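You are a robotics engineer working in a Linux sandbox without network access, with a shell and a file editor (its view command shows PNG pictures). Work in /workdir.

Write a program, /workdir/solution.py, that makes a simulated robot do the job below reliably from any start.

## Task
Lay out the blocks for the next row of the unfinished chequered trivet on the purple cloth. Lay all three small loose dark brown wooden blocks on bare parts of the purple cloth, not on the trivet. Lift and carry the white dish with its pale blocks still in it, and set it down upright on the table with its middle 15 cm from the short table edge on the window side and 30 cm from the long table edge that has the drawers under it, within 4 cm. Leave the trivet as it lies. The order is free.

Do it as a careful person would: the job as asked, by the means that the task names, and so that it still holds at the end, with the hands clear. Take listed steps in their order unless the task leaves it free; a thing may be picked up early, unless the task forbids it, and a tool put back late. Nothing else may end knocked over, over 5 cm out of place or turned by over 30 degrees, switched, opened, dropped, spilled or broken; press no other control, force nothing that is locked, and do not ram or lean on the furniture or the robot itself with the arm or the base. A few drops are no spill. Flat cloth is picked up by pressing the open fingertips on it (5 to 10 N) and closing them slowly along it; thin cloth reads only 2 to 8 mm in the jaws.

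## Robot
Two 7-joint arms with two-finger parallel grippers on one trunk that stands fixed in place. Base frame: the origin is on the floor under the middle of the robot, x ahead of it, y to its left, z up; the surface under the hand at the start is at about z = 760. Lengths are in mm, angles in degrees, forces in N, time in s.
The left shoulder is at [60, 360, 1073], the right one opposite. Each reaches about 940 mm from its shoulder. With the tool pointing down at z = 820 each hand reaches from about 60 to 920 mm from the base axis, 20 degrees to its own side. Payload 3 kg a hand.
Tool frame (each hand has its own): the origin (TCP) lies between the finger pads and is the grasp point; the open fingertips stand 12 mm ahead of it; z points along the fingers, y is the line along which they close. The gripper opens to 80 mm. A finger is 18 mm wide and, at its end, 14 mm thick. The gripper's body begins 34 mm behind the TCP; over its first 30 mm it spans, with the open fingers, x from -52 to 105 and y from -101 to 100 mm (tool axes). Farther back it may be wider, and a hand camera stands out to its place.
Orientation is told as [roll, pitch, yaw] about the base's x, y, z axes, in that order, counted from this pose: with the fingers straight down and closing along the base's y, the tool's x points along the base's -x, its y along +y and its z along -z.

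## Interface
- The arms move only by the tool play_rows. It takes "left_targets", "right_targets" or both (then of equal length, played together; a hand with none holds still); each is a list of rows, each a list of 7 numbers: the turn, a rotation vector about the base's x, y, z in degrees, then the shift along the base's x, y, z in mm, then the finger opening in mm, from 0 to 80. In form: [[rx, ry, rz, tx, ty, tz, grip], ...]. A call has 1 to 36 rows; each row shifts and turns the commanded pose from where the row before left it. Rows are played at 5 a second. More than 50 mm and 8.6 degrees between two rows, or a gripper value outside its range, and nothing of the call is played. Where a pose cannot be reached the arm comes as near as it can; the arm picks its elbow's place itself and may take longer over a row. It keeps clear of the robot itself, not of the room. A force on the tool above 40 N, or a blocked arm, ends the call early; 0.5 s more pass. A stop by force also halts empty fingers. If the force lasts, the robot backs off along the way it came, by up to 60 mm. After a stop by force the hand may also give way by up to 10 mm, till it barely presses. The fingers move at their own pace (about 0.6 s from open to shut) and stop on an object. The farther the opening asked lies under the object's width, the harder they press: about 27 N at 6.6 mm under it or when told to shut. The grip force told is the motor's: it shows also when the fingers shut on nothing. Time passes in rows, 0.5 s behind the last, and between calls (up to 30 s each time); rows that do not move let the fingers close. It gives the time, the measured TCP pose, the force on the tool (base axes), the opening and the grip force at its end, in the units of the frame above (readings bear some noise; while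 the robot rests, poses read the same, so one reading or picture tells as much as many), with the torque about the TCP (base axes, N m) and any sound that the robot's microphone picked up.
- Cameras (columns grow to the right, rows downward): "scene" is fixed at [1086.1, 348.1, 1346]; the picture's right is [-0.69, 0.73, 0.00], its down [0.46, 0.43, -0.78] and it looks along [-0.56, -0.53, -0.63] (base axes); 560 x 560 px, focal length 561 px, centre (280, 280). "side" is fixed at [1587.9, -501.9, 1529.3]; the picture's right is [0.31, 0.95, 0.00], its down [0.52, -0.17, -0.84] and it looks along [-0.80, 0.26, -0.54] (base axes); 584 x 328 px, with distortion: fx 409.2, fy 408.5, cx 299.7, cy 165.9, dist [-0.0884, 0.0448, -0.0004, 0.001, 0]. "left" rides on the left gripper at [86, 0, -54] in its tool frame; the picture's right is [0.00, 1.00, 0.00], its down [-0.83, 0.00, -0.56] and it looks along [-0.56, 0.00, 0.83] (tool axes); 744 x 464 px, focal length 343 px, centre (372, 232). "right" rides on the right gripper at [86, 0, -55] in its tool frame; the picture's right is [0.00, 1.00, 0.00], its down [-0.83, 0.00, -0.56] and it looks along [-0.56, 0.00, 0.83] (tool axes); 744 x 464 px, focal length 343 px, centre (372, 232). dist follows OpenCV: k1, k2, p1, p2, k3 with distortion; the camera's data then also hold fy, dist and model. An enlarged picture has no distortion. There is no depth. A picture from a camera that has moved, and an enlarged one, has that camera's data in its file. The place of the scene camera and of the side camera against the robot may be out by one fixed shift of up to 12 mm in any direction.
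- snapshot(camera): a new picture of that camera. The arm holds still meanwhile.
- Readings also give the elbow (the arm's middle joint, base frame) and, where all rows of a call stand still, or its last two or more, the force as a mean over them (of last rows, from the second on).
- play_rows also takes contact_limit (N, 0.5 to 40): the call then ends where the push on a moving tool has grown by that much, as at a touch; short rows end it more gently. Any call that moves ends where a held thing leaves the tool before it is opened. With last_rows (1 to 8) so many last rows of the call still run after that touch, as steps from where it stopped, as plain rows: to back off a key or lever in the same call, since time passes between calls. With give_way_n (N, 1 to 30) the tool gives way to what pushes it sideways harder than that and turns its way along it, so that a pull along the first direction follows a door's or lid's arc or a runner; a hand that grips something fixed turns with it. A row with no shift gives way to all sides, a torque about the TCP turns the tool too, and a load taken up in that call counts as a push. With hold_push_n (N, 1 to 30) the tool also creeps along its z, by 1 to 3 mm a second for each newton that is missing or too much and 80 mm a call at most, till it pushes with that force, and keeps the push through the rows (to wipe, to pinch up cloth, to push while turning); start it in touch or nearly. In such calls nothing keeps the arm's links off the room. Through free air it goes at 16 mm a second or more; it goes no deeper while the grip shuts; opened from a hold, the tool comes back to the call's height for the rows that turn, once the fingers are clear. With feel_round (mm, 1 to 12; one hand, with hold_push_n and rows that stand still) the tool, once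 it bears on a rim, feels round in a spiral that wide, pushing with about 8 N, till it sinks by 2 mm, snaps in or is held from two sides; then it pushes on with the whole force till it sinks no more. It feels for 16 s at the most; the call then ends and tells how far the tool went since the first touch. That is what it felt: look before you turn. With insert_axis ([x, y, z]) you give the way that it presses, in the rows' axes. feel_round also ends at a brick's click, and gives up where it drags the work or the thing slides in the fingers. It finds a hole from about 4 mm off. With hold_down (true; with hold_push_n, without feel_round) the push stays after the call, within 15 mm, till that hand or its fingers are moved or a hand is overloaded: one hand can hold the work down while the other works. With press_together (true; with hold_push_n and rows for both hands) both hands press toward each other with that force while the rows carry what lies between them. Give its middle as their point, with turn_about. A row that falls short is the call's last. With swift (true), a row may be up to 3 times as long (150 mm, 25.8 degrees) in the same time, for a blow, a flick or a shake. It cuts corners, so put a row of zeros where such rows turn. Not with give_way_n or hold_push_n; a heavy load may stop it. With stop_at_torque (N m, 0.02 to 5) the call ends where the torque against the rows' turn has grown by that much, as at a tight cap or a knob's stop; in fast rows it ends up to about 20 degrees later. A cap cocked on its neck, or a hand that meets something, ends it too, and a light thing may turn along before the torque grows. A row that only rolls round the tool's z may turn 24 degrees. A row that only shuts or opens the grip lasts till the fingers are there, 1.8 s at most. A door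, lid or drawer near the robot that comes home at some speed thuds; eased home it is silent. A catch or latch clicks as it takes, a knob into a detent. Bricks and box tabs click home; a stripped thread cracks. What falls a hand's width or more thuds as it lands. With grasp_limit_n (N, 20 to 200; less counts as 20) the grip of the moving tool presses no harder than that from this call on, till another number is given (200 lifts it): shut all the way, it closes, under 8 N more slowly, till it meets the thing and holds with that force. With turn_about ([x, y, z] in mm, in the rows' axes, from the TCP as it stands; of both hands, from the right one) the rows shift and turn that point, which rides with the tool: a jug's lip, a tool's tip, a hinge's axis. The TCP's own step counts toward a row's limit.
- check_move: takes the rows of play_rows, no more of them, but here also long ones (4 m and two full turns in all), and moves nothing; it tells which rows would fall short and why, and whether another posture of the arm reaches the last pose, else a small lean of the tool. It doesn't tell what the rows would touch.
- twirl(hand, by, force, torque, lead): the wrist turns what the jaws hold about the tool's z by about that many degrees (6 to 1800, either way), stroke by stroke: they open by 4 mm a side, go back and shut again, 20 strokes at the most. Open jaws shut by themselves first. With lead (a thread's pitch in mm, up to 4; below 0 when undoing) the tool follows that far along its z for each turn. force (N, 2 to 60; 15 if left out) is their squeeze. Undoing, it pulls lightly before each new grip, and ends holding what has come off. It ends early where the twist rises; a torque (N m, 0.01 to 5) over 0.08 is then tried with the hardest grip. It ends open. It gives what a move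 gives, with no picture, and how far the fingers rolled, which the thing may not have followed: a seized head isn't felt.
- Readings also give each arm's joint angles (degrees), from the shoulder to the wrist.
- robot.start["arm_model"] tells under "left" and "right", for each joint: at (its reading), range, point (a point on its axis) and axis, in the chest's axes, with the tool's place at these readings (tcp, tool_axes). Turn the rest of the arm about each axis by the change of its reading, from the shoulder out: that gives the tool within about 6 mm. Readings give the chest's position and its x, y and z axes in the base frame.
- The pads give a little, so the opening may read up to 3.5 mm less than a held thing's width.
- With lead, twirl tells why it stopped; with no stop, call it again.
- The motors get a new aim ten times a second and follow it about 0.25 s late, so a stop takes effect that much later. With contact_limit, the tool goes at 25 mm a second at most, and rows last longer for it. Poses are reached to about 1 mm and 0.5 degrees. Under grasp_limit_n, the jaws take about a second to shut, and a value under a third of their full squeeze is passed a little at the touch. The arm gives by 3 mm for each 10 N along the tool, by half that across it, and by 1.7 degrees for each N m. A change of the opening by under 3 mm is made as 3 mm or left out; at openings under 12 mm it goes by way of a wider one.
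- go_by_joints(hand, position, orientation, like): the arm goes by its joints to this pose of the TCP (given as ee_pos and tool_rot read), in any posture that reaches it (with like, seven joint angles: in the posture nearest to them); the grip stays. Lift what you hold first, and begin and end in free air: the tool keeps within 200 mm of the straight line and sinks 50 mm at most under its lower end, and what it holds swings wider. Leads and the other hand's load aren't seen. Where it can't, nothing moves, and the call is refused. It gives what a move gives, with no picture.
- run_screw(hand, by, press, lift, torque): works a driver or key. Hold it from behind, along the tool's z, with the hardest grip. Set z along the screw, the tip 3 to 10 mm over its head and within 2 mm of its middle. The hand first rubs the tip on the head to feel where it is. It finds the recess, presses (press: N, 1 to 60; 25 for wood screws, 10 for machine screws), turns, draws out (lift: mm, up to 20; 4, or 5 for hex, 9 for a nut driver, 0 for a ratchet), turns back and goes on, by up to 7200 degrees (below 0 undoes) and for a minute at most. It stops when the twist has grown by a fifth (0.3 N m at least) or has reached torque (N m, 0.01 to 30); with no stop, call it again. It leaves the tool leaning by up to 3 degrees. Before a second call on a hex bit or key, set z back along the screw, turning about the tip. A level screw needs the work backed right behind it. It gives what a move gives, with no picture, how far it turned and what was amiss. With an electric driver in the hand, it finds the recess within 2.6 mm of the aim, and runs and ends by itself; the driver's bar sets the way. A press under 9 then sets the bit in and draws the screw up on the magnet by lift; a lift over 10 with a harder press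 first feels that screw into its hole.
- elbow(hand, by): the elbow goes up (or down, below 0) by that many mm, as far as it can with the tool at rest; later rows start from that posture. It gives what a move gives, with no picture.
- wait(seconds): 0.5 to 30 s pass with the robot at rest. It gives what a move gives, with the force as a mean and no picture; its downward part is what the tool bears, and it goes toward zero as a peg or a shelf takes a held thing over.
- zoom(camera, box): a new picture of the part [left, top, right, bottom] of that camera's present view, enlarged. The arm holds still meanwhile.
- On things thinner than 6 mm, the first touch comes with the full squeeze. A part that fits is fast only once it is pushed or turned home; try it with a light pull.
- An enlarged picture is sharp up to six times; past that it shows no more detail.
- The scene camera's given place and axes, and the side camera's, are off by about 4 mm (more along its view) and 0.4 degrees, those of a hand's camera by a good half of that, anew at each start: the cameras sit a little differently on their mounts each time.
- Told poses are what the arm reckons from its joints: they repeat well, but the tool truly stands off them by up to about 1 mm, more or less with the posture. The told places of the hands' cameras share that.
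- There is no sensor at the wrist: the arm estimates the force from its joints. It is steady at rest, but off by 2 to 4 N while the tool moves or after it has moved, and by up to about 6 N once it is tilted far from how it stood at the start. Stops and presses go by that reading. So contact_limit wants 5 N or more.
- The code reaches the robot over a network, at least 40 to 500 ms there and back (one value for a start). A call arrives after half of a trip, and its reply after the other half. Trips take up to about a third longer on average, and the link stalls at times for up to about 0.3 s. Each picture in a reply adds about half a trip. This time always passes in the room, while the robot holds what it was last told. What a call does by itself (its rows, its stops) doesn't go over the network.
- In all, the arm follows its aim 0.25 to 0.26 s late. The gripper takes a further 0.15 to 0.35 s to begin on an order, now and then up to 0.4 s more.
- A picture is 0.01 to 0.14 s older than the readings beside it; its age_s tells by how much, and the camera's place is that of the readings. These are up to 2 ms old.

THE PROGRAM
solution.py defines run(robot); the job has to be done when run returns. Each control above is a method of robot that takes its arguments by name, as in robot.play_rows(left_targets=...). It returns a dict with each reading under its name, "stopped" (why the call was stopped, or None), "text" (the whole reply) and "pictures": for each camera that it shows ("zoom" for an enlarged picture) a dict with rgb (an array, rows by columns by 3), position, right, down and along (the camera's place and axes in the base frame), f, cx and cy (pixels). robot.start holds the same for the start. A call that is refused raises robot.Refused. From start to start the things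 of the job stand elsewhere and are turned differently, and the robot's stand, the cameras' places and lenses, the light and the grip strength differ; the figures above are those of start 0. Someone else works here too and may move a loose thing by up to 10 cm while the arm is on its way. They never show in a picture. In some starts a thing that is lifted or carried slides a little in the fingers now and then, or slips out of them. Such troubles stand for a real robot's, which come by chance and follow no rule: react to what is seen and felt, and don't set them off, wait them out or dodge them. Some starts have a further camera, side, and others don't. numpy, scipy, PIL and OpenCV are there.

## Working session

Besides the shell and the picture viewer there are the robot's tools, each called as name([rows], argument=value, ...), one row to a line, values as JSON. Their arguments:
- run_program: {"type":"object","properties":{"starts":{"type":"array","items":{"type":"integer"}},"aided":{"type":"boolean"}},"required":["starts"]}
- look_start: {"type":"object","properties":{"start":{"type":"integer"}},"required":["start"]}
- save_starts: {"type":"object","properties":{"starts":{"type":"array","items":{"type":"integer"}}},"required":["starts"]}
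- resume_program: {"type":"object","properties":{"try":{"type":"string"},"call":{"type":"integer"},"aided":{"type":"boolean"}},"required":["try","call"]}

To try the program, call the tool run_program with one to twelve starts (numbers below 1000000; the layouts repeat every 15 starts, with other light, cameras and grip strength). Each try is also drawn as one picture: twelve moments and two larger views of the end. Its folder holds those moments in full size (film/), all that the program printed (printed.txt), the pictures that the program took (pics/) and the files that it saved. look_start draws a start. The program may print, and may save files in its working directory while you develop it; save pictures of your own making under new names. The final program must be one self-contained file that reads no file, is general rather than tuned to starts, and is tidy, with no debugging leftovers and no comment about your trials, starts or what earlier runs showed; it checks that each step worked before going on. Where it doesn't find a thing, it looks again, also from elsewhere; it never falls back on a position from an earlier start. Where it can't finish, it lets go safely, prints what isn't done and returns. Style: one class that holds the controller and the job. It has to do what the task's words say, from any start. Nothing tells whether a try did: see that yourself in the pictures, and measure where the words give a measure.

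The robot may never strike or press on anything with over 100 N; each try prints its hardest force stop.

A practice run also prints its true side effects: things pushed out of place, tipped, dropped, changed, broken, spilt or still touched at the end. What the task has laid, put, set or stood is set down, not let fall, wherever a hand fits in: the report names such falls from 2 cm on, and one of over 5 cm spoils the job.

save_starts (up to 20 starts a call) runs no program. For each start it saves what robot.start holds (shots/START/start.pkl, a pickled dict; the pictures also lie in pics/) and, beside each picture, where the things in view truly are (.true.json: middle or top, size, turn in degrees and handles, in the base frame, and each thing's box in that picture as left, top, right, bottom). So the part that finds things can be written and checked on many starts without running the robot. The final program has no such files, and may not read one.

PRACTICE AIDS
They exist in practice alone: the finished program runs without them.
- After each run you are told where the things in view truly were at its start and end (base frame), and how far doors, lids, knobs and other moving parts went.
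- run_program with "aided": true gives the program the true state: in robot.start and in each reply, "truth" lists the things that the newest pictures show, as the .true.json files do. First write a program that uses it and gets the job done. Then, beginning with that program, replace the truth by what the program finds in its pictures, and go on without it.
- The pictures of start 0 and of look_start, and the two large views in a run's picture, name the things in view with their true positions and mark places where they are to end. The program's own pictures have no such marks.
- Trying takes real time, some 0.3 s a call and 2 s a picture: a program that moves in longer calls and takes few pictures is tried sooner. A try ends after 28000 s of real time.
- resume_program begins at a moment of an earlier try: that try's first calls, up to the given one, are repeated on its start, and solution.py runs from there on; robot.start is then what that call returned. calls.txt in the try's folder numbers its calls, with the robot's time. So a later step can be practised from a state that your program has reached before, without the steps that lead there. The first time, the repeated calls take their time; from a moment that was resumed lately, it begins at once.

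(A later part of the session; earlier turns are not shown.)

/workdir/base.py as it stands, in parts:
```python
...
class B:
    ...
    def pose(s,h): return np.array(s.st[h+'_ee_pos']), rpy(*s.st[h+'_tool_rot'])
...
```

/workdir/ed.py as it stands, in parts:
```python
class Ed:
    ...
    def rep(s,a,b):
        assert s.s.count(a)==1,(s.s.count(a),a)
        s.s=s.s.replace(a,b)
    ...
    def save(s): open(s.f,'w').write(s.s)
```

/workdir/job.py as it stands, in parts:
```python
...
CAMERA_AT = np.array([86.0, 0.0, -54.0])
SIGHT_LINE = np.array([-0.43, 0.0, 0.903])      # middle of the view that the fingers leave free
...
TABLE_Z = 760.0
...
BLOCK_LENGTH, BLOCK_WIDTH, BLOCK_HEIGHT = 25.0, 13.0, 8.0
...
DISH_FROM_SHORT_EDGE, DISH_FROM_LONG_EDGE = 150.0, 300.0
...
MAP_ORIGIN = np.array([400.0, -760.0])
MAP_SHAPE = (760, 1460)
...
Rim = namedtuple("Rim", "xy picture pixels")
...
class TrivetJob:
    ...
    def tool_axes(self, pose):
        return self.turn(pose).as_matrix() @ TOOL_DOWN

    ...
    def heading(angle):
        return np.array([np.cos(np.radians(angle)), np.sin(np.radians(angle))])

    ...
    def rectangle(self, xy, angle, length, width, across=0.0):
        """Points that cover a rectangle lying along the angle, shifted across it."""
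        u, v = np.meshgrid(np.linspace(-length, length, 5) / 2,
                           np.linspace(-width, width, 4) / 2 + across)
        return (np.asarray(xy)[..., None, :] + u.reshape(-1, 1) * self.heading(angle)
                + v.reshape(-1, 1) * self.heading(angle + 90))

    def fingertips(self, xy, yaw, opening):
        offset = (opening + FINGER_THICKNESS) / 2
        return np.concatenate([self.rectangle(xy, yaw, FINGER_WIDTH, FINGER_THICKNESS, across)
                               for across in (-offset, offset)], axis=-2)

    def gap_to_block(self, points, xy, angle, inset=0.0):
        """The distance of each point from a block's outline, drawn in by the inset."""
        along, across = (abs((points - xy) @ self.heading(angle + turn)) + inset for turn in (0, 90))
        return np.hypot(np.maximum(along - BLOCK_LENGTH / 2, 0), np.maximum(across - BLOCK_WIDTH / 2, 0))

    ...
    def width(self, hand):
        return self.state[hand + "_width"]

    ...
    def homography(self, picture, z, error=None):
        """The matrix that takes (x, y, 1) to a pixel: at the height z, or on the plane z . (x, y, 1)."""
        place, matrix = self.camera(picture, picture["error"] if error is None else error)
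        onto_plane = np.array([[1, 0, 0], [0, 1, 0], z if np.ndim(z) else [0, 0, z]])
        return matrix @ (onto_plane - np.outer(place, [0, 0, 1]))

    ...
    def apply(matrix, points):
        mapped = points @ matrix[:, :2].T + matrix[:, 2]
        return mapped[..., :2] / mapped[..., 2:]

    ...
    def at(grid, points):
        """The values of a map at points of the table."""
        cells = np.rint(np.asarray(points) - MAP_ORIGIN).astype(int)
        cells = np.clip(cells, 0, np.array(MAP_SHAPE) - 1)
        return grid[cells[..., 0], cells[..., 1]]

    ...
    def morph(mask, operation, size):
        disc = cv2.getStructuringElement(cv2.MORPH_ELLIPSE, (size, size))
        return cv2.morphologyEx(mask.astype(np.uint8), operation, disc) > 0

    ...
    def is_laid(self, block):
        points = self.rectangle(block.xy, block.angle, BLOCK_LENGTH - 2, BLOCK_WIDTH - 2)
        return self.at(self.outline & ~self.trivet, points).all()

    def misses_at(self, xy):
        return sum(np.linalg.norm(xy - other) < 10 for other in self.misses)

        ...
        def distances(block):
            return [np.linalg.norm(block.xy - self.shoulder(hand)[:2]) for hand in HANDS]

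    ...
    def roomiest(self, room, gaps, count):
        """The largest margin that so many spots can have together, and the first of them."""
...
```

```bash
cd /workdir; sed -n 780,1100p job.py; cat ed.py; cat wrap.py; cat mkdev.sh
```

```text
        """Move a block onto the spot or toward it. True if it was lifted."""
        grasp, place = self.plan_transfer(block, spot)
        height = grasp and self.pick_block(block, grasp)
        if height is None:
            self.misses.append(block.xy)
            self.look_at(block.xy, 280)
            return False
        hand = grasp.hand
        self.carries += 1
        self.blocks = [other for other in self.blocks if np.linalg.norm(other.xy - block.xy) > 8]
        arrived = self.holding(hand) and self.carry_block(hand, place)
        end = place if arrived else self.aim[hand]
        on_cloth = np.int32(self.at(self.outline, [block.xy, end[:2]]))
        rise = CLOTH_THICKNESS * (on_cloth[1] - on_cloth[0])
        self.set_block_down(hand, np.r_[end[:2], height + rise + RELEASE_HEIGHT, end[3:]])
        if not (arrived and on_cloth[1]):
            self.look_at(end[:2], 260, hand)
        return True

    def next_block(self):
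        """A loose block, just seen from close by. The table is searched while none is known."""
        for search in range(1, 6):
            while self.loose_blocks():
                xy = self.loose_blocks()[0].xy
                self.look_at(xy, 175, twist=(0, 0, 35, 35, -35, -35)[self.misses_at(xy)])
                block = self.block_near(xy, 12)
                if block is not None and not self.is_laid(block):
                    return block
                self.misses += [xy, xy]
            self.survey(search, until=self.loose_blocks)
        return None

    def lay_blocks(self):
        """Go on until the cloth shows all the blocks. Returns how many are missing."""
        for attempt in itertools.count():
            view = self.look_at_cloth(190 + 15 * (attempt % 2))
            missing = max(BLOCK_COUNT - sum(map(self.is_laid, view.blocks)), 0)
            spot = self.choose_spot(view, missing)
            if spot is None or attempt == 20:
                return missing
            for _ in range(12):
                block = self.next_block()
                if block is None:
                    return missing
                if self.transfer(block, spot):
                    break

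    # ------------------------------------------------------------------ the dish

    @staticmethod
    def rim_plane(dish):
        normal = dish.tilt.apply([0, 0, 1])
        slope = -normal[:2] / normal[2]
        return np.r_[slope, RIM_Z + dish.rise - slope @ dish.xy]

    def find_rim(self, view, plane=RIM_Z, slant=2.0):
        """The middle and the rim's pixels of a white disc of the dish's size, darker outside."""
        rgb, seen = self.plan_view(view.picture, plane, slant=slant)
        white = cv2.GaussianBlur(np.log(rgb.min(axis=2) + 15), (0, 0), 0.8)
        pale = (rgb.min(axis=2) > 0.6 * rgb.max(axis=2)) & (rgb.min(axis=2) > 50)
        signed = np.where(seen, np.where(pale, 1, -1), 0).astype(np.float32)
        distance = np.hypot(*np.mgrid[-95:96, -95:96]) - DISH_RADIUS
        inside, outside = (distance > -22) & (distance < -3), (distance > 3) & (distance < 12)
        fit = cv2.filter2D(signed, -1, np.float32(inside / inside.sum() - outside / outside.sum()))
        if fit.max() < 0.9:
            return None
        centre = np.unravel_index(fit.argmax(), MAP_SHAPE) + MAP_ORIGIN
        rays = self.heading(np.arange(0, 360, 3)).T
        radii = np.arange(DISH_RADIUS - 14, DISH_RADIUS + 18)
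        samples = centre + rays[:, None] * radii[:, None]
        profile = self.at(white, samples)
        fall = profile[:, :-3] - profile[:, 3:]
        good = self.at(seen, samples).all(axis=1) & (fall.max(axis=1) > 0.3)
        rim = (centre + rays * (radii[fall.argmax(axis=1)] + 1.5)[:, None])[good]
        if len(rim) < 45:
            return None
        circle = least_squares(lambda c: np.linalg.norm(rim - c[:2], axis=1) - c[2],
                               np.r_[centre, DISH_RADIUS], loss="cauchy")
        if np.median(abs(circle.fun)) > 2.5 or abs(circle.x[2] - DISH_RADIUS) > 10:
            return None
        return Rim(circle.x[:2], view.picture, self.apply(self.homography(view.picture, plane), rim))

    def note_dish(self, view):
        rim = self.find_rim(view)
        if rim:
            self.dish = Dish(rim.xy)

    def fit_dish(self, rims):
        """The place, rise and tilt of the dish from views of its rim."""
        def radii(dish):
            plane = self.rim_plane(dish)
            spokes = np.concatenate([self.apply(np.linalg.inv(self.homography(rim.picture, plane)),
                                                rim.pixels) for rim in rims]) - dish.xy
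            return np.hypot(np.linalg.norm(spokes, axis=1), spokes @ plane[:2])

        def dish_of(values):
            return Dish(values[:2], values[2], Rotation.from_rotvec([*values[3:], 0], degrees=True))

        standing = Dish(np.mean([rim.xy for rim in rims], axis=0))
        dish = dish_of(least_squares(lambda values: radii(dish_of(values)) - self.rim_radius,
                                     np.r_[standing.xy, 0, 0, 0], loss="cauchy").x)
        tilt = dish.tilt.magnitude()
        over_cloth = self.at(self.room_in(~self.outline), dish.xy) < DISH_FOOT_RADIUS
        most_tilt, most_rise = (2.5, 5) if over_cloth else (6, 14)
        if np.degrees(tilt) < most_tilt and dish.rise < most_rise:
            self.rim_radius = np.median(radii(standing))
            return standing
        return dish._replace(rise=max(dish.rise, DISH_FOOT_RADIUS * np.sin(tilt) - 1))

    def locate_dish(self):
        """Measure the dish from three sides, searching for it if it is not where it was."""
        for attempt in range(1, 5):
            for distance in (300, 380, 330) if self.dish else ():
                xy, bearing = self.dish.xy, self.bearing("right", self.dish.xy)
                views = [self.look_at(xy + 70 * self.heading(bearing + way), distance, "right",
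                                      twist=way + 90) for way in (180, 90, -90)]
                rims = [rim for rim in map(self.find_rim, views) if rim]
                if len(rims) > 1 and np.ptp([rim.xy for rim in rims], axis=0).max() < 25:
                    self.dish = self.fit_dish(rims)
                    return True
                if rims:
                    self.dish = Dish(rims[-1].xy)
            self.dish = None
            self.survey(attempt, until=lambda: self.dish)
        return False

    def rim_pose(self, centre, facing, side, yaw):
        """The pose that pinches the rim, pointing toward the dish's middle along facing."""
        return np.r_[centre - (DISH_RADIUS - 2.5) * self.heading(facing),
                     TABLE_Z + DISH_HEIGHT - 3.2, -side * RIM_LEAN, 0, yaw]

    def dish_middle(self, pose):
        """Where the middle of the dish is when a hand in this pose holds it."""
        return pose[:2] + (DISH_RADIUS - 2.5) * self.heading(pose[5] + 90 * np.sign(pose[3]))

    def as_dish_lies(self, pose):
        """A rim pose, raised and tilted as the dish is."""
        middle = np.r_[self.dish.xy, RIM_Z]
        angles = (self.dish.tilt * self.turn(pose)).as_euler("xyz", degrees=True)
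        angles[2] += 360 * round((pose[5] - angles[2]) / 360)
        return self.raised(np.r_[middle + self.dish.tilt.apply(pose[:3] - middle), angles],
                           self.dish.rise)

    def hand_room(self, clear, centre, facing, side):
        """How far the outer finger, the low end of the gripper and its camera stay from things."""
        def part(out, length, width, across=0.0):
            return self.rectangle(centre - out * self.heading(facing), facing, length, width, across)

        room = [self.at(clear, part(*size)).min()
                for size in ((102, 10, 18), (165, 60, 60), (100, 44, 40, -side * 92))]
        return min(room[0] + 10, 25) + min(room[1], 25) + min(room[2], 25)

    def plan_dish(self, goal):
        """The hand and the rim poses for the dish here and at the goal, with the most room round."""
        here = self.dish.xy
        off_table = (MAP_POINTS - self.corner) @ self.inward[0] < 20
        maps = []
        for centre in (here, goal):
            own = np.linalg.norm(MAP_POINTS - centre, axis=2) < DISH_RADIUS + 16
            maps.append(self.room_in(self.morph(self.plain | off_table | own, cv2.MORPH_CLOSE, 11)))
        plans = []
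        for hand, facing, side in itertools.product(HANDS, range(-180, 180, 10), (1, -1)):
            for yaw, swing in itertools.product(self.yaws(hand, here, facing + 90 * side),
                                                (0, 10, -10, 20, -20, 40, -40, 60, -60, 90, -90)):
                start = self.rim_pose(here, facing, side, yaw)
                end = self.rim_pose(goal, facing + swing, side, yaw + swing)
                grip = self.as_dish_lies(start)
                if (max(self.stretch(hand, pose) for pose in (grip, end)) < EASY_STRETCH + 4
                        and np.isclose(self.yaws(hand, end, end[5]), end[5]).any()):
                    room = (2 * self.hand_room(maps[0], here, facing, side)
                            + self.hand_room(maps[1], goal, facing + swing, side))
                    askew = abs((facing - self.bearing(hand, here) + 180) % 360 - 180)
                    sunk = max(start[2] - grip[2] + abs(grip[3]) - RIM_LEAN, 0)
                    turned = abs(self.dish_turn + swing)
                    cost = (turned + 100 * (turned > 25) + askew / 10 + 20 * sunk - room
                            + 15 * self.misses_at(start[:2]))
                    plans.append((cost, hand, start, end))
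        return min(plans, key=lambda plan: plan[0])[1:] if plans else None

    def dish_route(self, start, end):
        """Poses that take the dish round what is tall, so that it would land flat if it slipped."""
        heights = self.heights()
        heights[np.linalg.norm(MAP_POINTS - self.dish.xy, axis=2) < DISH_RADIUS + 25] = 0
        disc = cv2.getStructuringElement(cv2.MORPH_ELLIPSE, (int(2 * DISH_FOOT_RADIUS) - 23,) * 2)
        under = cv2.dilate(heights, disc)
        line = np.linspace(start, end, 25)
        middles = np.array([self.dish_middle(pose) for pose in line])
        along = np.linalg.norm(middles - middles[0], axis=1)
        routes = []
        for peak, size in itertools.product(along[1:-1], range(0, 121, 10)):
            shifts = np.outer(size * np.exp(-((along - peak) / 100) ** 2), self.inward[0])
            shifts[[0, -1]] = 0
            routes.append(((self.at(under, middles + shifts) ** 2).sum() + size, shifts))
        line[:, :2] += min(routes, key=lambda route: route[0])[1]
        return line[1:]

    def levelled(self, pose, height):
        """The pose over a rim pose in which the dish hangs level."""
        return np.r_[pose[:2], pose[2] + height, np.sign(pose[3]) * WALL_LEAN, pose[4:]]

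    def pick_dish(self, hand, pose):
        """Pinch the rim and lift the dish level. True if it hangs in the fingers."""
        grip = self.as_dish_lies(pose)
        self.opening[hand] = 22.0
        if not self.travel(hand, self.drawn_back(grip, 70)):
            return False
        rim = self.find_rim(self.look(hand), self.rim_plane(self.dish), slant=3.5)
        if rim is None or np.linalg.norm(rim.xy - self.dish.xy) > 13:
            return False
        self.lower(hand, self.drawn_back(grip, 25), pace=5)
        if not self.state["stopped"] and self.lower(hand, self.drawn_back(grip, 5)) < 3:
            self.grip(hand, 12)         # wider open, the outer finger would meet the table
            self.lower(hand, grip)
            self.grip(hand, 0)
            if self.holding(hand) and self.width(hand) < 10:
                self.carries += 1
                self.move(hand, self.levelled(pose, 12 + self.dish.rise), pace=6)
                self.move(hand, self.levelled(pose, DISH_LIFT), pace=6)
                if self.holding(hand):
                    return True
        self.release_dish(hand)
        return False

    def set_dish_down(self, hand, pose):
        """Lower the dish, straightening the tool for the last bit to keep its body off the table."""
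        if self.holding(hand):
            self.lower(hand, self.levelled(pose, 10), pace=4)
            self.lower(hand, self.raised(pose, 0.5), pace=4)
        self.release_dish(hand)

    def release_dish(self, hand):
        for opening, distance in ((12, 6), (24, 45)):
            self.grip(hand, opening)
            self.move(hand, self.drawn_back(self.aim[hand], distance), pace=8)

    def move_dish(self):
        """Go on until the dish is seen at its place. True if it is."""
        goal = self.corner + np.linalg.solve(self.inward, [DISH_FROM_SHORT_EDGE, DISH_FROM_LONG_EDGE])
        for attempt in range(9):
            if not self.locate_dish():
                return False
            if np.linalg.norm(self.dish.xy - goal) < DISH_TOLERANCE:
                return self.dish.tilt.magnitude() == 0
            plan = self.plan_dish(goal)
            if plan is None or attempt == 8:
                return False
            hand, start, end = plan
            route = self.dish_route(*(self.levelled(pose, DISH_LIFT) for pose in (start, end)))
            if self.pick_dish(hand, start):
                self.move(hand, *route, pace=16)
                here = self.aim[hand]
                self.dish = Dish(self.dish_middle(here))
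                self.dish_turn += here[5] - start[5]
                self.set_dish_down(hand, np.r_[here[:2], end[2:5], here[5]])
            else:
                self.misses.append(start[:2])
        return False

    # ------------------------------------------------------------------ the job

    def find(self, finder):
        """Run a finder, looking over the table again from elsewhere for as long as it fails."""
        for attempt in range(1, 4):
            if finder():
                return True
            self.survey(attempt)
        return finder()

    def let_go(self):
        """Set down whatever a hand still holds, and take both hands away."""
        for hand in HANDS:
            if self.holding(hand):
                self.lower(hand, self.raised(self.measured(hand), -60))
                self.grip(hand, self.width(hand) + 12)
            self.park(hand)

    def run(self):
        missing, dish_placed = BLOCK_COUNT, False
        try:
            self.survey()
            for hand in ("right", "left"):
                self.calibrate(hand)
            corner_found = self.find(self.find_corner)
            cloth_found = self.find(self.find_cloth)
            for _ in range(3):      # a round in which nothing has to be carried is the last check
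                carries = self.carries
                if cloth_found:
                    missing = self.lay_blocks()
                dish_placed = corner_found and self.move_dish()
                if self.carries == carries:
                    break
        except Exception as error:
            print(f"The job was broken off: {error!r}")
        self.let_go()
        if missing:
            print(f"Not done: {missing} of the dark blocks were not seen on the cloth.")
        if not dish_placed:
            print("Not done: the dish was not seen at its place.")
        if dish_placed and not missing:
            print("Done: the blocks lie on the cloth and the dish stands at its place.")


def run(robot):
    TrivetJob(robot).run()
class Ed:
    def __init__(s,f='job.py'): s.f=f; s.s=open(f).read()
    def rep(s,a,b):
        assert s.s.count(a)==1,(s.s.count(a),a)
        s.s=s.s.replace(a,b)
    def between(s,a,b,new):
        i=s.s.index(a); j=s.s.index(b,i); s.s=s.s[:i]+new+s.s[j:]
    def save(s): open(s.f,'w').write(s.s)


# ---------------------------------------------------------------- development wrapper
import json, time, traceback, pickle
_log = open('trace.txt', 'w')
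def _p(*a):
    print(*a, file=_log, flush=True)
def _f(v):
    if isinstance(v, Block): return f"B({v.xy.round(1)},{v.angle:.0f},{v.contrast:.2f})"
    if isinstance(v, Grasp): return f"G({v.hand},{v.pose.round(1)},o{v.opening:.0f},c{v.cost:.0f})"
    if isinstance(v, View): return "view"
    if isinstance(v, Rim): return f"Rim({v.xy.round(1)},{len(v.pixels)})"
    if isinstance(v, Dish): return f"Dish({v.xy.round(1)},{v.rise:.1f},{v.tilt.as_rotvec(degrees=True).round(1)})"
    if isinstance(v, np.ndarray): return str(v.round(1)) if v.size < 10 else 'arr'
    if isinstance(v, (list, tuple)): return '[' + ', '.join(_f(x) for x in v) + ']'
    if isinstance(v, float): return f"{v:.1f}"
    if callable(v): return 'fn'
    return str(v)
class _Spy:
    def __init__(s, r):
        s.r = r; s.start = r.start; s.n = 0; s.pics = 0; s.truth = {}; s.log = []
    def __getattr__(s, k):
        v = getattr(s.r, k)
        if k == 'Refused' or not callable(v): return v
        def call(**kw):
            out = v(**kw); s.n += 1
            if k == 'play_rows':
                h = 'left' if 'left_targets' in kw else 'right'
                _p(f"      #{s.n} t{out['time']} {h} n{len(kw[h+'_targets'])} {out[h+'_ee_pos']} {out[h+'_tool_rot']} w{out[h+'_width']} F{out[h+'_ft_force']} M{out[h+'_moment']} {out['stopped'] or ''}",
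                   ' '.join(l for l in out['text'].splitlines() if any(w in l.lower() for w in ('sound', 'heard', 'short', 'slid', 'left the'))))
            else:
                _p(f"      #{s.n} {k} {kw}")
            if 'truth' in out and k in ('snapshot', 'zoom'):
                s.log.append((s.n, kw.get('camera'), out['truth'])); json.dump(s.log, open('log.json', 'w'))
                _p("        truth", [(*t['centre'], t.get('yaw'), t.get('tilt')) for t in out['truth'] if t['name'] in ('dark wooden block', 'white dish')])
            return out
        return call
def _wrap(name):
    f = getattr(TrivetJob, name)
    def g(self, *a, **k):
        _p(f"> {name}", _f(a)); t = time.process_time()
        r = f(self, *a, **k)
        extra = _f(self.blocks) if name == 'look' else _f(self.mount_error[a[0]]) if name == 'calibrate' else _f([self.corner, self.inward]) if name == 'find_corner' else _f(self.dbg2) if name == 'fit_dish' else ' '.join('%.0f,%.0f' % tuple(self.dish_middle(p)) for p in r[::3]) if name == 'dish_route' else ''
        _p(f"< {name} = {_f(r)} {extra} cpu{time.process_time() - t:.1f}")
        return r
    setattr(TrivetJob, name, g)
for _n in 'look calibrate find_corner find_cloth choose_spot plan_transfer pick_block carry_block set_block_down find_rim fit_dish dish_route plan_dish pick_dish set_dish_down survey lay_blocks move_dish check_hold'.split():
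    if hasattr(TrivetJob, _n): _wrap(_n)
_sb, _sd = TrivetJob.set_block_down, TrivetJob.set_dish_down
def _sb2(self, hand, pose):
    self.robot.snapshot(camera=hand); _p('INHAND', self.robot.n, hand, *self.measured(hand)); _sb(self, hand, pose)
def _sd2(self, hand, pose):
    self.robot.snapshot(camera=hand); _p('INHANDDISH', self.robot.n, hand, *self.measured(hand)); _sd(self, hand, pose)
TrivetJob.set_block_down, TrivetJob.set_dish_down = _sb2, _sd2
def run(robot):
    np.set_printoptions(suppress=True)
    job = TrivetJob(_Spy(robot))
    try:
        job.run()
    except Exception:
        _p(traceback.format_exc()); print(traceback.format_exc()[-900:])
    cv2.imwrite('maps.png', np.dstack([job.plain * 120 + job.trivet * 130, job.purple * 255, job.outline * 200]).astype(np.uint8))
cat /workdir/job.py /workdir/wrap.py > /workdir/solution.py
```

```bash
cd /workdir; cp job.py job_v4.py; awk 'length>100 {print NR": "length": "$0}' job.py
```

```text
142: 101:         along, across = (abs((points - xy) @ self.heading(angle + turn)) + inset for turn in (0, 90))
143: 105:         return np.hypot(np.maximum(along - BLOCK_LENGTH / 2, 0), np.maximum(across - BLOCK_WIDTH / 2, 0))
226: 105:         """The matrix that takes (x, y, 1) to a pixel: at the height z, or on the plane z . (x, y, 1)."""
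324: 102:             pose[:3] = np.r_[xy, TABLE_Z] - self.tool_axes(pose) @ (CAMERA_AT + distance * SIGHT_LINE)
332: 101:         """Look at a point of the table: with one of the yaws, or else twisted off the arm's line."""
411: 103:         """Measure the corner between the short edge before the robot and the long edge at its left."""
419: 101:             brown = self.morph((red > 1.4 * np.maximum(green, blue)) & view.seen, cv2.MORPH_CLOSE, 9)
436: 101:         return MAP_ORIGIN + [front, np.argwhere(strip[0])[:, 1].max() if strip else MAP_SHAPE[1] / 2]
452: 101:     # ------------------------------------------------------------------ finding the cloth and blocks
466: 101:             outline = cv2.fillConvexPoly(np.zeros(MAP_SHAPE, np.uint8), cv2.convexHull(cells), 1) > 0
492: 104:         """A block-likeness in which the cloth and its hem count as nothing, dark things on it fully."""
548: 104:             fit = cv2.matchTemplate(tone, np.float32(top / top.sum() - ring / ring.sum()), cv2.TM_CCORR)
560: 102:         return block if block.contrast > 0.23 and even and dark and free and whole and apart else None
575: 109:                  if not self.is_laid(block) and self.misses_at(block.xy) < 6 and min(distances(block)) < 950]
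629: 102:             margin = np.minimum(self.at(bare, block).min(axis=1), self.at(clear, fingers).min(axis=1))
653: 102:             margin, _ = self.roomiest(np.minimum(np.minimum(room, room[i]), gaps[i]), gaps, count - 1)
665: 101:         """The poses in which a hand with this pitch reaches a spot with the tool along the angle."""
690: 103:             gap = min([self.gap_to_block(tips, other.xy, other.angle).min() for other in others] + [9])
707: 104:         """A grasp and the pose to carry it to: on the spot, or else where the other hand gets at it."""
747: 101:             if not self.state["stopped"] and BLOCK_HEIGHT - 3 < self.width(hand) < grasp.width + 2.5:
764: 103:         tips = np.concatenate([self.fingertips(pose[:2], pose[5], self.width(hand)) for pose in poses])
860: 101:         return Rim(circle.x[:2], view.picture, self.apply(self.homography(view.picture, plane), rim))
926: 101:             return self.rectangle(centre - out * self.heading(facing), facing, length, width, across)
933: 101:         """The hand and the rim poses for the dish here and at the goal, with the most room round."""
1004: 101:         """Lower the dish, straightening the tool for the last bit to keep its body off the table."""
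1017: 102:         goal = self.corner + np.linalg.solve(self.inward, [DISH_FROM_SHORT_EDGE, DISH_FROM_LONG_EDGE])
```

```bash
cd /workdir; cat > e8.py <<'EOF'
from ed import Ed
e = Ed()
e.rep('''        along, across = (abs((points - xy) @ self.heading(angle + turn)) + inset for turn in (0, 90))
        return np.hypot(np.maximum(along - BLOCK_LENGTH / 2, 0), np.maximum(across - BLOCK_WIDTH / 2, 0))
''','''        along = abs((points - xy) @ self.heading(angle)) + inset - BLOCK_LENGTH / 2
        across = abs((points - xy) @ self.heading(angle + 90)) + inset - BLOCK_WIDTH / 2
        return np.hypot(np.maximum(along, 0), np.maximum(across, 0))
''')
e.rep('''"""The matrix that takes (x, y, 1) to a pixel: at the height z, or on the plane z . (x, y, 1)."""''',
      '''"""The matrix from (x, y, 1) to a pixel: at the height z, or on the plane z . (x, y, 1)."""''')
e.rep('''            pose[:3] = np.r_[xy, TABLE_Z] - self.tool_axes(pose) @ (CAMERA_AT + distance * SIGHT_LINE)
''','''            sight = self.tool_axes(pose) @ (CAMERA_AT + distance * SIGHT_LINE)
            pose[:3] = np.r_[xy, TABLE_Z] - sight
''')
e.rep('''"""Look at a point of the table: with one of the yaws, or else twisted off the arm's line."""''',
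      '''"""Look at a point of the table: with one of the yaws, or twisted off the arm's line."""''')
e.rep('''"""Measure the corner between the short edge before the robot and the long edge at its left."""''',
      '''"""Measure the corner of the long edge before the robot and the short one at its left."""''' if False else
      '''"""Measure the corner of the short edge before the robot and the long one at its left."""''')
e.rep('''            brown = self.morph((red > 1.4 * np.maximum(green, blue)) & view.seen, cv2.MORPH_CLOSE, 9)
''','''            brown = (red > 1.4 * np.maximum(green, blue)) & view.seen
            brown = self.morph(brown, cv2.MORPH_CLOSE, 9)
''')
e.rep('''        return MAP_ORIGIN + [front, np.argwhere(strip[0])[:, 1].max() if strip else MAP_SHAPE[1] / 2]
''','''        left = np.argwhere(strip[0])[:, 1].max() if strip else MAP_SHAPE[1] / 2
        return MAP_ORIGIN + [front, left]
''')
e.rep('''------ finding the cloth and blocks''','''------ finding cloth and blocks''')
e.rep('''            outline = cv2.fillConvexPoly(np.zeros(MAP_SHAPE, np.uint8), cv2.convexHull(cells), 1) > 0
''','''            hull = cv2.convexHull(cells)
            outline = cv2.fillConvexPoly(np.zeros(MAP_SHAPE, np.uint8), hull, 1) > 0
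''')
e.rep('''"""A block-likeness in which the cloth and its hem count as nothing, dark things on it fully."""''',
      '''"""The tone, with the cloth and its hem made neutral and dark things on it made full."""''')
e.rep('''            fit = cv2.matchTemplate(tone, np.float32(top / top.sum() - ring / ring.sum()), cv2.TM_CCORR)
''','''            pattern = np.float32(top / top.sum() - ring / ring.sum())
            fit = cv2.matchTemplate(tone, pattern, cv2.TM_CCORR)
''')
e.rep('''        return block if block.contrast > 0.23 and even and dark and free and whole and apart else None
''','''        return block if all((block.contrast > 0.23, even, dark, free, whole, apart)) else None
''')
e.rep('''        loose = [block for block in self.blocks
                 if not self.is_laid(block) and self.misses_at(block.xy) < 6 and min(distances(block)) < 950]
''','''        loose = [block for block in self.blocks if not self.is_laid(block)
                 and self.misses_at(block.xy) < 6 and min(distances(block)) < 950]
''')
e.rep('''            margin = np.minimum(self.at(bare, block).min(axis=1), self.at(clear, fingers).min(axis=1))
''','''            margin = np.minimum(self.at(bare, block).min(axis=1),
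                                self.at(clear, fingers).min(axis=1))
''')
e.rep('''            margin, _ = self.roomiest(np.minimum(np.minimum(room, room[i]), gaps[i]), gaps, count - 1)
''','''            left = np.minimum(np.minimum(room, room[i]), gaps[i])
            margin, _ = self.roomiest(left, gaps, count - 1)
''')
e.rep('''"""The poses in which a hand with this pitch reaches a spot with the tool along the angle."""''',
      '''"""The poses in which a hand with this pitch reaches a spot, its tool along the angle."""''')
e.rep('''            gap = min([self.gap_to_block(tips, other.xy, other.angle).min() for other in others] + [9])
''','''            gap = min((self.gap_to_block(tips, other.xy, other.angle).min() for other in others),
                      default=np.inf)
''')
e.rep('''"""A grasp and the pose to carry it to: on the spot, or else where the other hand gets at it."""''',
      '''"""A grasp and where to carry the block: to the spot, or else to where it is handier."""''')
e.rep('''            if not self.state["stopped"] and BLOCK_HEIGHT - 3 < self.width(hand) < grasp.width + 2.5:
''','''            gripped = BLOCK_HEIGHT - 3 < self.width(hand) < grasp.width + 2.5
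            if gripped and not self.state["stopped"]:
''')
e.rep('''        tips = np.concatenate([self.fingertips(pose[:2], pose[5], self.width(hand)) for pose in poses])
''','''        tips = np.array([self.fingertips(pose[:2], pose[5], self.width(hand)) for pose in poses])
''')
e.rep('''        return Rim(circle.x[:2], view.picture, self.apply(self.homography(view.picture, plane), rim))
''','''        pixels = self.apply(self.homography(view.picture, plane), rim)
        return Rim(circle.x[:2], view.picture, pixels)
''')
e.rep('''            return self.rectangle(centre - out * self.heading(facing), facing, length, width, across)
''','''            middle = centre - out * self.heading(facing)
            return self.rectangle(middle, facing, length, width, across)
''')
e.rep('''"""The hand and the rim poses for the dish here and at the goal, with the most room round."""''',
      '''"""The hand and the rim poses for the dish here and at the goal, with the most room."""''')
e.rep('''"""Lower the dish, straightening the tool for the last bit to keep its body off the table."""''',
      '''"""Lower the dish, straightening the tool at the last to keep its body off the table."""''')
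e.rep('''        goal = self.corner + np.linalg.solve(self.inward, [DISH_FROM_SHORT_EDGE, DISH_FROM_LONG_EDGE])
''','''        goal = self.corner + np.linalg.solve(self.inward, DISH_FROM_EDGES)
''')
e.rep('''DISH_FROM_SHORT_EDGE, DISH_FROM_LONG_EDGE = 150.0, 300.0
''','''DISH_FROM_EDGES = (150.0, 300.0)                # the short one at the window, the long one with drawers
''')
e.rep('''DISH_FROM_EDGES = (150.0, 300.0)                # the short one at the window, the long one with drawers
''','''DISH_FROM_EDGES = (150.0, 300.0)                # the window's short one, the drawers' long one
''')
e.save()
EOF
python3 e8.py; awk 'length>100 {print NR": "length": "$0}' job.py; python3 -m py_compile job.py && echo ok; python3 -m pyflakes job.py 2>&1 | head; sed -i "s/ else _f(self.dbg2) if name == 'fit_dish'//" wrap.py; grep -c dbg2 wrap.py; cp job.py solution.py
```

```text
ok
python3.13: No module named pyflakes
0
```

View /workdir/start0/pics/000_side.png

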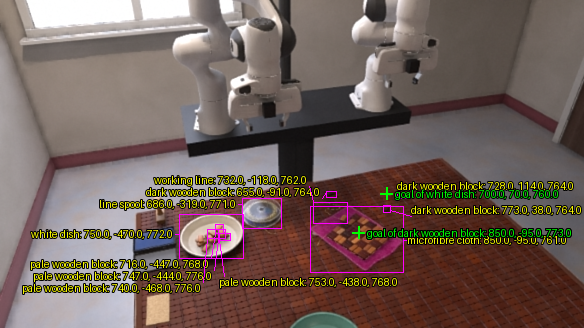

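View /workdir/start0/pics/000_scene.png

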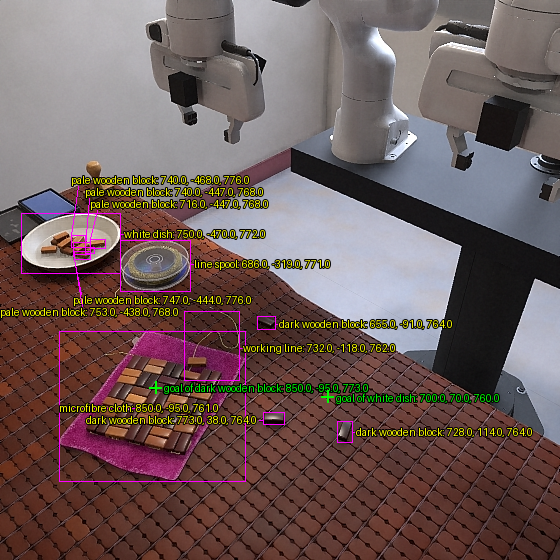

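run_program(starts=[2010,2011,2012,2013,2014], aided=false)

```text
start 2010: the program ran to its end; ended at 345 s after 143 calls; force stops 0; side effects: none; picture: runs/024_start2010/film.png
truly, at the start (base frame, mm): dark wooden block middle [728.0, 114.0, 764.0], turned -158.0 degrees; microfibre cloth middle [850.0, -95.0, 761.0], its own corners [[910.0, 15.0, 762.0], [727.0, -61.0, 762.0], [789.0, -207.0, 762.0], [974.0, -126.0, 762.0]], 100% lying open; dark wooden block middle [773.0, 38.0, 764.0], turned -49.0 degrees; dark wooden block middle [655.0, -91.0, 764.0], turned -81.0 degrees; white dish middle [750.0, -470.0, 772.0], turned 180.0 degrees; line spool middle [686.0, -319.0, 771.0], turned 180.0 degrees; spool line middle [745.0, -333.0, 764.0]; pale wooden block middle [716.0, -447.0, 768.0], turned -33.0 degrees; pale wooden block middle [747.0, -444.0, 776.0], turned 7.0 degrees; pale wooden block middle [740.0, -447.0, 768.0], turned -69.0 degrees; working line middle [732.0, -118.0, 762.0]; pale wooden block middle [740.0, -468.0, 776.0], turned 32.0 degrees; block pair middle [787.0, -67.0, 767.0], turned to -0.1 degrees (shut 0.0, open 16.0); pale wooden block middle [753.0, -438.0, 768.0], turned -68.0 degrees; block pair middle [810.0, -55.0, 767.0], turned to -0.1 degrees (shut 0.0, open 16.0); rubber stamp middle [615.0, -600.0, 797.0], turned 180.0 degrees
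truly, at the end (base frame, mm): dark wooden block middle [748.0, -70.0, 768.0], turned -158.0 degrees; microfibre cloth middle [850.0, -95.0, 761.0], its own corners [[910.0, 15.0, 762.0], [727.0, -61.0, 762.0], [789.0, -207.0, 762.0], [974.0, -126.0, 762.0]], 100% lying open; dark wooden block middle [781.0, -151.0, 767.0], turned -67.0 degrees; dark wooden block middle [800.0, -172.0, 767.0], turned -157.0 degrees; white dish middle [704.0, 67.0, 772.0], turned 174.0 degrees; rubber stamp middle [615.0, -600.0, 797.0], turned 180.0 degrees; ink pad middle [749.0, -620.0, 768.0], turned -90.0 degrees; line spool middle [686.0, -319.0, 771.0], turned 180.0 degrees; spool line middle [745.0, -333.0, 764.0]
truly, parts that move: block pair turns from 0 (shut) to 16 (open) degrees: -0.1 at the start, -0.1 to -0 on the way, -0 at the end; block pair turns from 0 (shut) to 16 (open) degrees: -0.1 at the start, -0.1 to -0 on the way, -0 at the end; block pair turns from 0 (shut) to 16 (open) degrees: -1.5 at the start, -1.5 to -1.5 on the way, -1.5 at the end; block pair turns from 0 (shut) to 16 (open) degrees: 0 at the start, 0 to 0.1 on the way, 0.1 at the end; block pair turns from 0 (shut) to 16 (open) degrees: 0.1 at the start, 0.1 to 0.1 on the way, 0.1 at the end; block pair turns from 0 (shut) to 16 (open) degrees: -0.8 at the start, -0.8 to -0.8 on the way, -0.8 at the end; block pair turns from 0 (shut) to 16 (open) degrees: 0 at the start, 0 to 0 on the way, 0 at the end; block pair turns from 0 (shut) to 16 (open) degrees: -0.1 at the start, -0.1 to -0 on the way, -0 at the end
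Done: the blocks lie on the cloth and the dish stands at its place.

start 2011: the program ran to its end; ended at 329 s after 125 calls; force stops 0; side effects: none; picture: runs/024_start2011/film.png
truly, at the start (base frame, mm): dark wooden block middle [706.0, -15.0, 764.0], turned 137.0 degrees; microfibre cloth middle [850.0, -45.0, 761.0], its own corners [[910.0, 65.0, 762.0], [727.0, -11.0, 762.0], [789.0, -157.0, 762.0], [974.0, -76.0, 762.0]], 100% lying open; dark wooden block middle [804.0, 111.0, 764.0], turned -174.0 degrees; dark wooden block middle [626.0, -63.0, 764.0], turned -52.0 degrees; white dish middle [750.0, -420.0, 772.0], turned 180.0 degrees; bamboo mat top [1300.0, -210.0, 760.0], turned -180.0 degrees; line spool middle [686.0, -268.0, 771.0], turned 180.0 degrees; pale wooden block middle [717.0, -397.0, 768.0], turned -32.0 degrees; spool line middle [745.0, -283.0, 764.0]; pale wooden block middle [748.0, -394.0, 776.0], turned 8.0 degrees; pale wooden block middle [740.0, -397.0, 768.0], turned -69.0 degrees; pale wooden block middle [741.0, -417.0, 776.0], turned 32.0 degrees; threading needle middle [690.0, -142.0, 761.0], turned -80.0 degrees; pale wooden block middle [753.0, -387.0, 768.0], turned -68.0 degrees; pale wooden block middle [736.0, -425.0, 768.0], turned -69.0 degrees; rubber stamp middle [615.0, -550.0, 797.0], turned -180.0 degrees
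truly, at the end (base frame, mm): dark wooden block middle [779.0, -96.0, 767.0], turned 113.0 degrees; microfibre cloth middle [850.0, -45.0, 761.0], its own corners [[910.0, 65.0, 762.0], [727.0, -11.0, 762.0], [789.0, -157.0, 762.0], [974.0, -76.0, 762.0]], 100% lying open; dark wooden block middle [751.0, -15.0, 768.0], turned -157.0 degrees; dark wooden block middle [800.0, -118.0, 767.0], turned 23.0 degrees; white dish middle [705.0, 116.0, 772.0], turned 178.0 degrees; bamboo mat top [1300.0, -210.0, 760.0], turned -180.0 degrees; rubber stamp middle [615.0, -550.0, 797.0], turned -180.0 degrees; ink pad middle [750.0, -570.0, 768.0], turned -90.0 degrees; line spool middle [686.0, -268.0, 771.0], turned 180.0 degrees
truly, parts that move: block pair turns from 0 (shut) to 16 (open) degrees: -0.1 at the start, -0.1 to -0 on the way, -0 at the end; block pair turns from 0 (shut) to 16 (open) degrees: -0.1 at the start, -0.1 to -0 on the way, -0 at the end; block pair turns from 0 (shut) to 16 (open) degrees: -1.5 at the start, -1.5 to -1.5 on the way, -1.5 at the end; block pair turns from 0 (shut) to 16 (open) degrees: 0 at the start, 0 to 0.1 on the way, 0.1 at the end; block pair turns from 0 (shut) to 16 (open) degrees: 0.1 at the start, 0.1 to 0.1 on the way, 0.1 at the end; block pair turns from 0 (shut) to 16 (open) degrees: 0.1 at the start, 0.1 to 0.1 on the way, 0.1 at the end; block pair turns from 0 (shut) to 16 (open) degrees: 0 at the start, 0 to 0.1 on the way, 0.1 at the end; block pair turns from 0 (shut) to 16 (open) degrees: -0.1 at the start, -0.1 to -0 on the way, -0 at the end
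Done: the blocks lie on the cloth and the dish stands at its place.

start 2012: the program ran to its end; ended at 361 s after 145 calls; force stops 0; side effects: none; picture: runs/024_start2012/film.png
truly, at the start (base frame, mm): dark wooden block middle [878.0, 135.0, 764.0], turned 90.0 degrees; microfibre cloth middle [850.0, 5.0, 761.0], its own corners [[910.0, 115.0, 762.0], [727.0, 39.0, 762.0], [789.0, -107.0, 762.0], [974.0, -26.0, 762.0]], 100% lying open; dark wooden block middle [631.0, 133.0, 764.0], turned 42.0 degrees; dark wooden block middle [679.0, 126.0, 764.0], turned 19.0 degrees; white dish middle [750.0, -370.0, 772.0], turned 180.0 degrees; bamboo mat top [1300.0, -160.0, 760.0], turned -180.0 degrees; line spool middle [686.0, -218.0, 771.0], turned 180.0 degrees; spool line middle [745.0, -233.0, 764.0]; threading needle middle [690.0, -92.0, 761.0], turned -80.0 degrees; block pair middle [787.0, 33.0, 767.0], turned to -0.1 degrees (shut 0.0, open 16.0); pale wooden block middle [717.0, -347.0, 768.0], turned -32.0 degrees; block pair middle [810.0, 46.0, 767.0], turned to -0.1 degrees (shut 0.0, open 16.0); pale wooden block middle [748.0, -344.0, 776.0], turned 8.0 degrees; block pair middle [832.0, 58.0, 767.0], turned to -1.5 degrees (shut 0.0, open 16.0); pale wooden block middle [740.0, -347.0, 768.0], turned -69.0 degrees; pale wooden block middle [753.0, -337.0, 768.0], turned -68.0 degrees
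truly, at the end (base frame, mm): dark wooden block middle [752.0, 32.0, 768.0], turned 23.0 degrees; microfibre cloth middle [850.0, 5.0, 761.0], its own corners [[910.0, 115.0, 762.0], [727.0, 39.0, 762.0], [789.0, -107.0, 762.0], [974.0, -26.0, 762.0]], 100% lying open; dark wooden block middle [800.0, -70.0, 767.0], turned 23.0 degrees; dark wooden block middle [781.0, -50.0, 767.0], turned -67.0 degrees; white dish middle [703.0, 165.0, 772.0], turned 175.0 degrees; rubber stamp middle [615.0, -500.0, 797.0], turned -180.0 degrees; ink pad middle [750.0, -520.0, 768.0], turned -90.0 degrees
truly, parts that move: block pair turns from 0 (shut) to 16 (open) degrees: -0.1 at the start, -0.1 to -0 on the way, -0 at the end; block pair turns from 0 (shut) to 16 (open) degrees: -0.1 at the start, -0.1 to -0 on the way, -0 at the end; block pair turns from 0 (shut) to 16 (open) degrees: -1.5 at the start, -1.5 to -1.5 on the way, -1.5 at the end; block pair turns from 0 (shut) to 16 (open) degrees: 0 at the start, 0 to 0.1 on the way, 0.1 at the end; block pair turns from 0 (shut) to 16 (open) degrees: 0.1 at the start, 0.1 to 0.1 on the way, 0.1 at the end; block pair turns from 0 (shut) to 16 (open) degrees: -0.1 at the start, -0.1 to -0 on the way, -0 at the end; block pair turns from 0 (shut) to 16 (open) degrees: -0.8 at the start, -0.8 to -0.8 on the way, -0.8 at the end; block pair turns from 0 (shut) to 16 (open) degrees: 0.1 at the start, 0.1 to 0.1 on the way, 0.1 at the end
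Done: the blocks lie on the cloth and the dish stands at its place.

start 2013: the program ran to its end; ended at 318 s after 133 calls; force stops 0; side effects: none; picture: runs/024_start2013/film.png
truly, at the start (base frame, mm): dark wooden block middle [701.0, 210.0, 764.0], turned 25.0 degrees; microfibre cloth middle [850.0, 5.0, 761.0], its own corners [[910.0, 115.0, 762.0], [727.0, 39.0, 762.0], [789.0, -107.0, 762.0], [974.0, -26.0, 762.0]], 100% lying open; dark wooden block middle [680.0, 70.0, 764.0], turned -48.0 degrees; dark wooden block middle [811.0, 131.0, 764.0], turned -29.0 degrees; white dish middle [750.0, -370.0, 772.0], turned 180.0 degrees; bamboo mat top [1300.0, -160.0, 760.0], turned -180.0 degrees; line spool middle [686.0, -218.0, 771.0], turned 180.0 degrees; threading needle middle [690.0, -92.0, 761.0], turned -80.0 degrees; spool line middle [745.0, -233.0, 764.0]; pale wooden block middle [717.0, -347.0, 768.0], turned -32.0 degrees; pale wooden block middle [748.0, -344.0, 776.0], turned 8.0 degrees; pale wooden block middle [740.0, -347.0, 768.0], turned -69.0 degrees; pale wooden block middle [753.0, -337.0, 768.0], turned -68.0 degrees; pale wooden block middle [741.0, -367.0, 776.0], turned 32.0 degrees; pale wooden block middle [736.0, -375.0, 768.0], turned -69.0 degrees; working line middle [732.0, -17.0, 762.0]
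truly, at the end (base frame, mm): dark wooden block middle [752.0, 31.0, 767.0], turned 22.0 degrees; microfibre cloth middle [850.0, 5.0, 761.0], its own corners [[910.0, 115.0, 762.0], [727.0, 39.0, 762.0], [789.0, -107.0, 762.0], [974.0, -26.0, 762.0]], 100% lying open; dark wooden block middle [797.0, -70.0, 767.0], turned 23.0 degrees; dark wooden block middle [778.0, -48.0, 767.0], turned -68.0 degrees; white dish middle [701.0, 164.0, 772.0], turned 175.0 degrees; bamboo mat top [1300.0, -160.0, 760.0], turned -180.0 degrees; rubber stamp middle [615.0, -500.0, 797.0], turned -180.0 degrees; ink pad middle [750.0, -520.0, 768.0], turned -90.0 degrees
truly, parts that move: block pair turns from 0 (shut) to 16 (open) degrees: -0.1 at the start, -0.1 to -0 on the way, -0 at the end; block pair turns from 0 (shut) to 16 (open) degrees: -1.5 at the start, -1.5 to -1.5 on the way, -1.5 at the end; block pair turns from 0 (shut) to 16 (open) degrees: -0.1 at the start, -0.1 to -0 on the way, -0 at the end; block pair turns from 0 (shut) to 16 (open) degrees: 0 at the start, 0 to 0.1 on the way, 0.1 at the end; block pair turns from 0 (shut) to 16 (open) degrees: 0.1 at the start, 0.1 to 0.1 on the way, 0.1 at the end; block pair turns from 0 (shut) to 16 (open) degrees: -0.1 at the start, -0.1 to -0 on the way, -0 at the end; block pair turns from 0 (shut) to 16 (open) degrees: -0.8 at the start, -0.8 to -0.8 on the way, -0.8 at the end; block pair turns from 0 (shut) to 16 (open) degrees: 0.1 at the start, 0.1 to 0.1 on the way, 0.1 at the end
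Done: the blocks lie on the cloth and the dish stands at its place.

start 2014: the program ran to its end; ended at 294 s after 125 calls; force stops 0; side effects: none; picture: runs/024_start2014/film.png
truly, at the start (base frame, mm): dark wooden block middle [625.0, 8.0, 764.0], turned -7.0 degrees; microfibre cloth middle [850.0, 5.0, 761.0], its own corners [[910.0, 115.0, 762.0], [727.0, 39.0, 762.0], [789.0, -107.0, 762.0], [974.0, -26.0, 762.0]], 100% lying open; dark wooden block middle [628.0, 217.0, 764.0], turned -48.0 degrees; dark wooden block middle [611.0, -94.0, 764.0], turned 42.0 degrees; white dish middle [750.0, -370.0, 772.0], turned 180.0 degrees; bamboo mat top [1300.0, -160.0, 760.0], turned -180.0 degrees; line spool middle [686.0, -218.0, 771.0], turned 180.0 degrees; pale wooden block middle [717.0, -347.0, 768.0], turned -32.0 degrees; rubber stamp middle [615.0, -500.0, 797.0], turned -180.0 degrees; spool line middle [745.0, -233.0, 764.0]; threading needle middle [690.0, -92.0, 761.0], turned -80.0 degrees; pale wooden block middle [748.0, -344.0, 776.0], turned 8.0 degrees; pale wooden block middle [741.0, -367.0, 776.0], turned 32.0 degrees; pale wooden block middle [740.0, -347.0, 768.0], turned -69.0 degrees; pale wooden block middle [736.0, -375.0, 768.0], turned -69.0 degrees; pale wooden block middle [753.0, -337.0, 768.0], turned -68.0 degrees
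truly, at the end (base frame, mm): dark wooden block middle [779.0, -44.0, 767.0], turned -68.0 degrees; microfibre cloth middle [850.0, 5.0, 761.0], its own corners [[910.0, 115.0, 762.0], [727.0, 39.0, 762.0], [789.0, -107.0, 762.0], [974.0, -26.0, 762.0]], 100% lying open; dark wooden block middle [752.0, 33.0, 768.0], turned 24.0 degrees; dark wooden block middle [797.0, -68.0, 767.0], turned 22.0 degrees; white dish middle [703.0, 166.0, 772.0], turned 176.0 degrees; bamboo mat top [1300.0, -160.0, 760.0], turned -180.0 degrees; rubber stamp middle [615.0, -500.0, 797.0], turned -180.0 degrees; ink pad middle [750.0, -520.0, 768.0], turned -90.0 degrees
truly, parts that move: block pair turns from 0 (shut) to 16 (open) degrees: -0.1 at the start, -0.1 to -0 on the way, -0 at the end; block pair turns from 0 (shut) to 16 (open) degrees: -1.5 at the start, -1.5 to -1.5 on the way, -1.5 at the end; block pair turns from 0 (shut) to 16 (open) degrees: -0.1 at the start, -0.1 to -0 on the way, -0 at the end; block pair turns from 0 (shut) to 16 (open) degrees: 0 at the start, 0 to 0.1 on the way, 0.1 at the end; block pair turns from 0 (shut) to 16 (open) degrees: 0.1 at the start, 0.1 to 0.1 on the way, 0.1 at the end; block pair turns from 0 (shut) to 16 (open) degrees: -0.1 at the start, -0.1 to -0 on the way, -0 at the end; block pair turns from 0 (shut) to 16 (open) degrees: -0.8 at the start, -0.8 to -0.8 on the way, -0.8 at the end; block pair turns from 0 (shut) to 16 (open) degrees: 0.1 at the start, 0.1 to 0.1 on the way, 0.1 at the end
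Done: the blocks lie on the cloth and the dish stands at its place.
```

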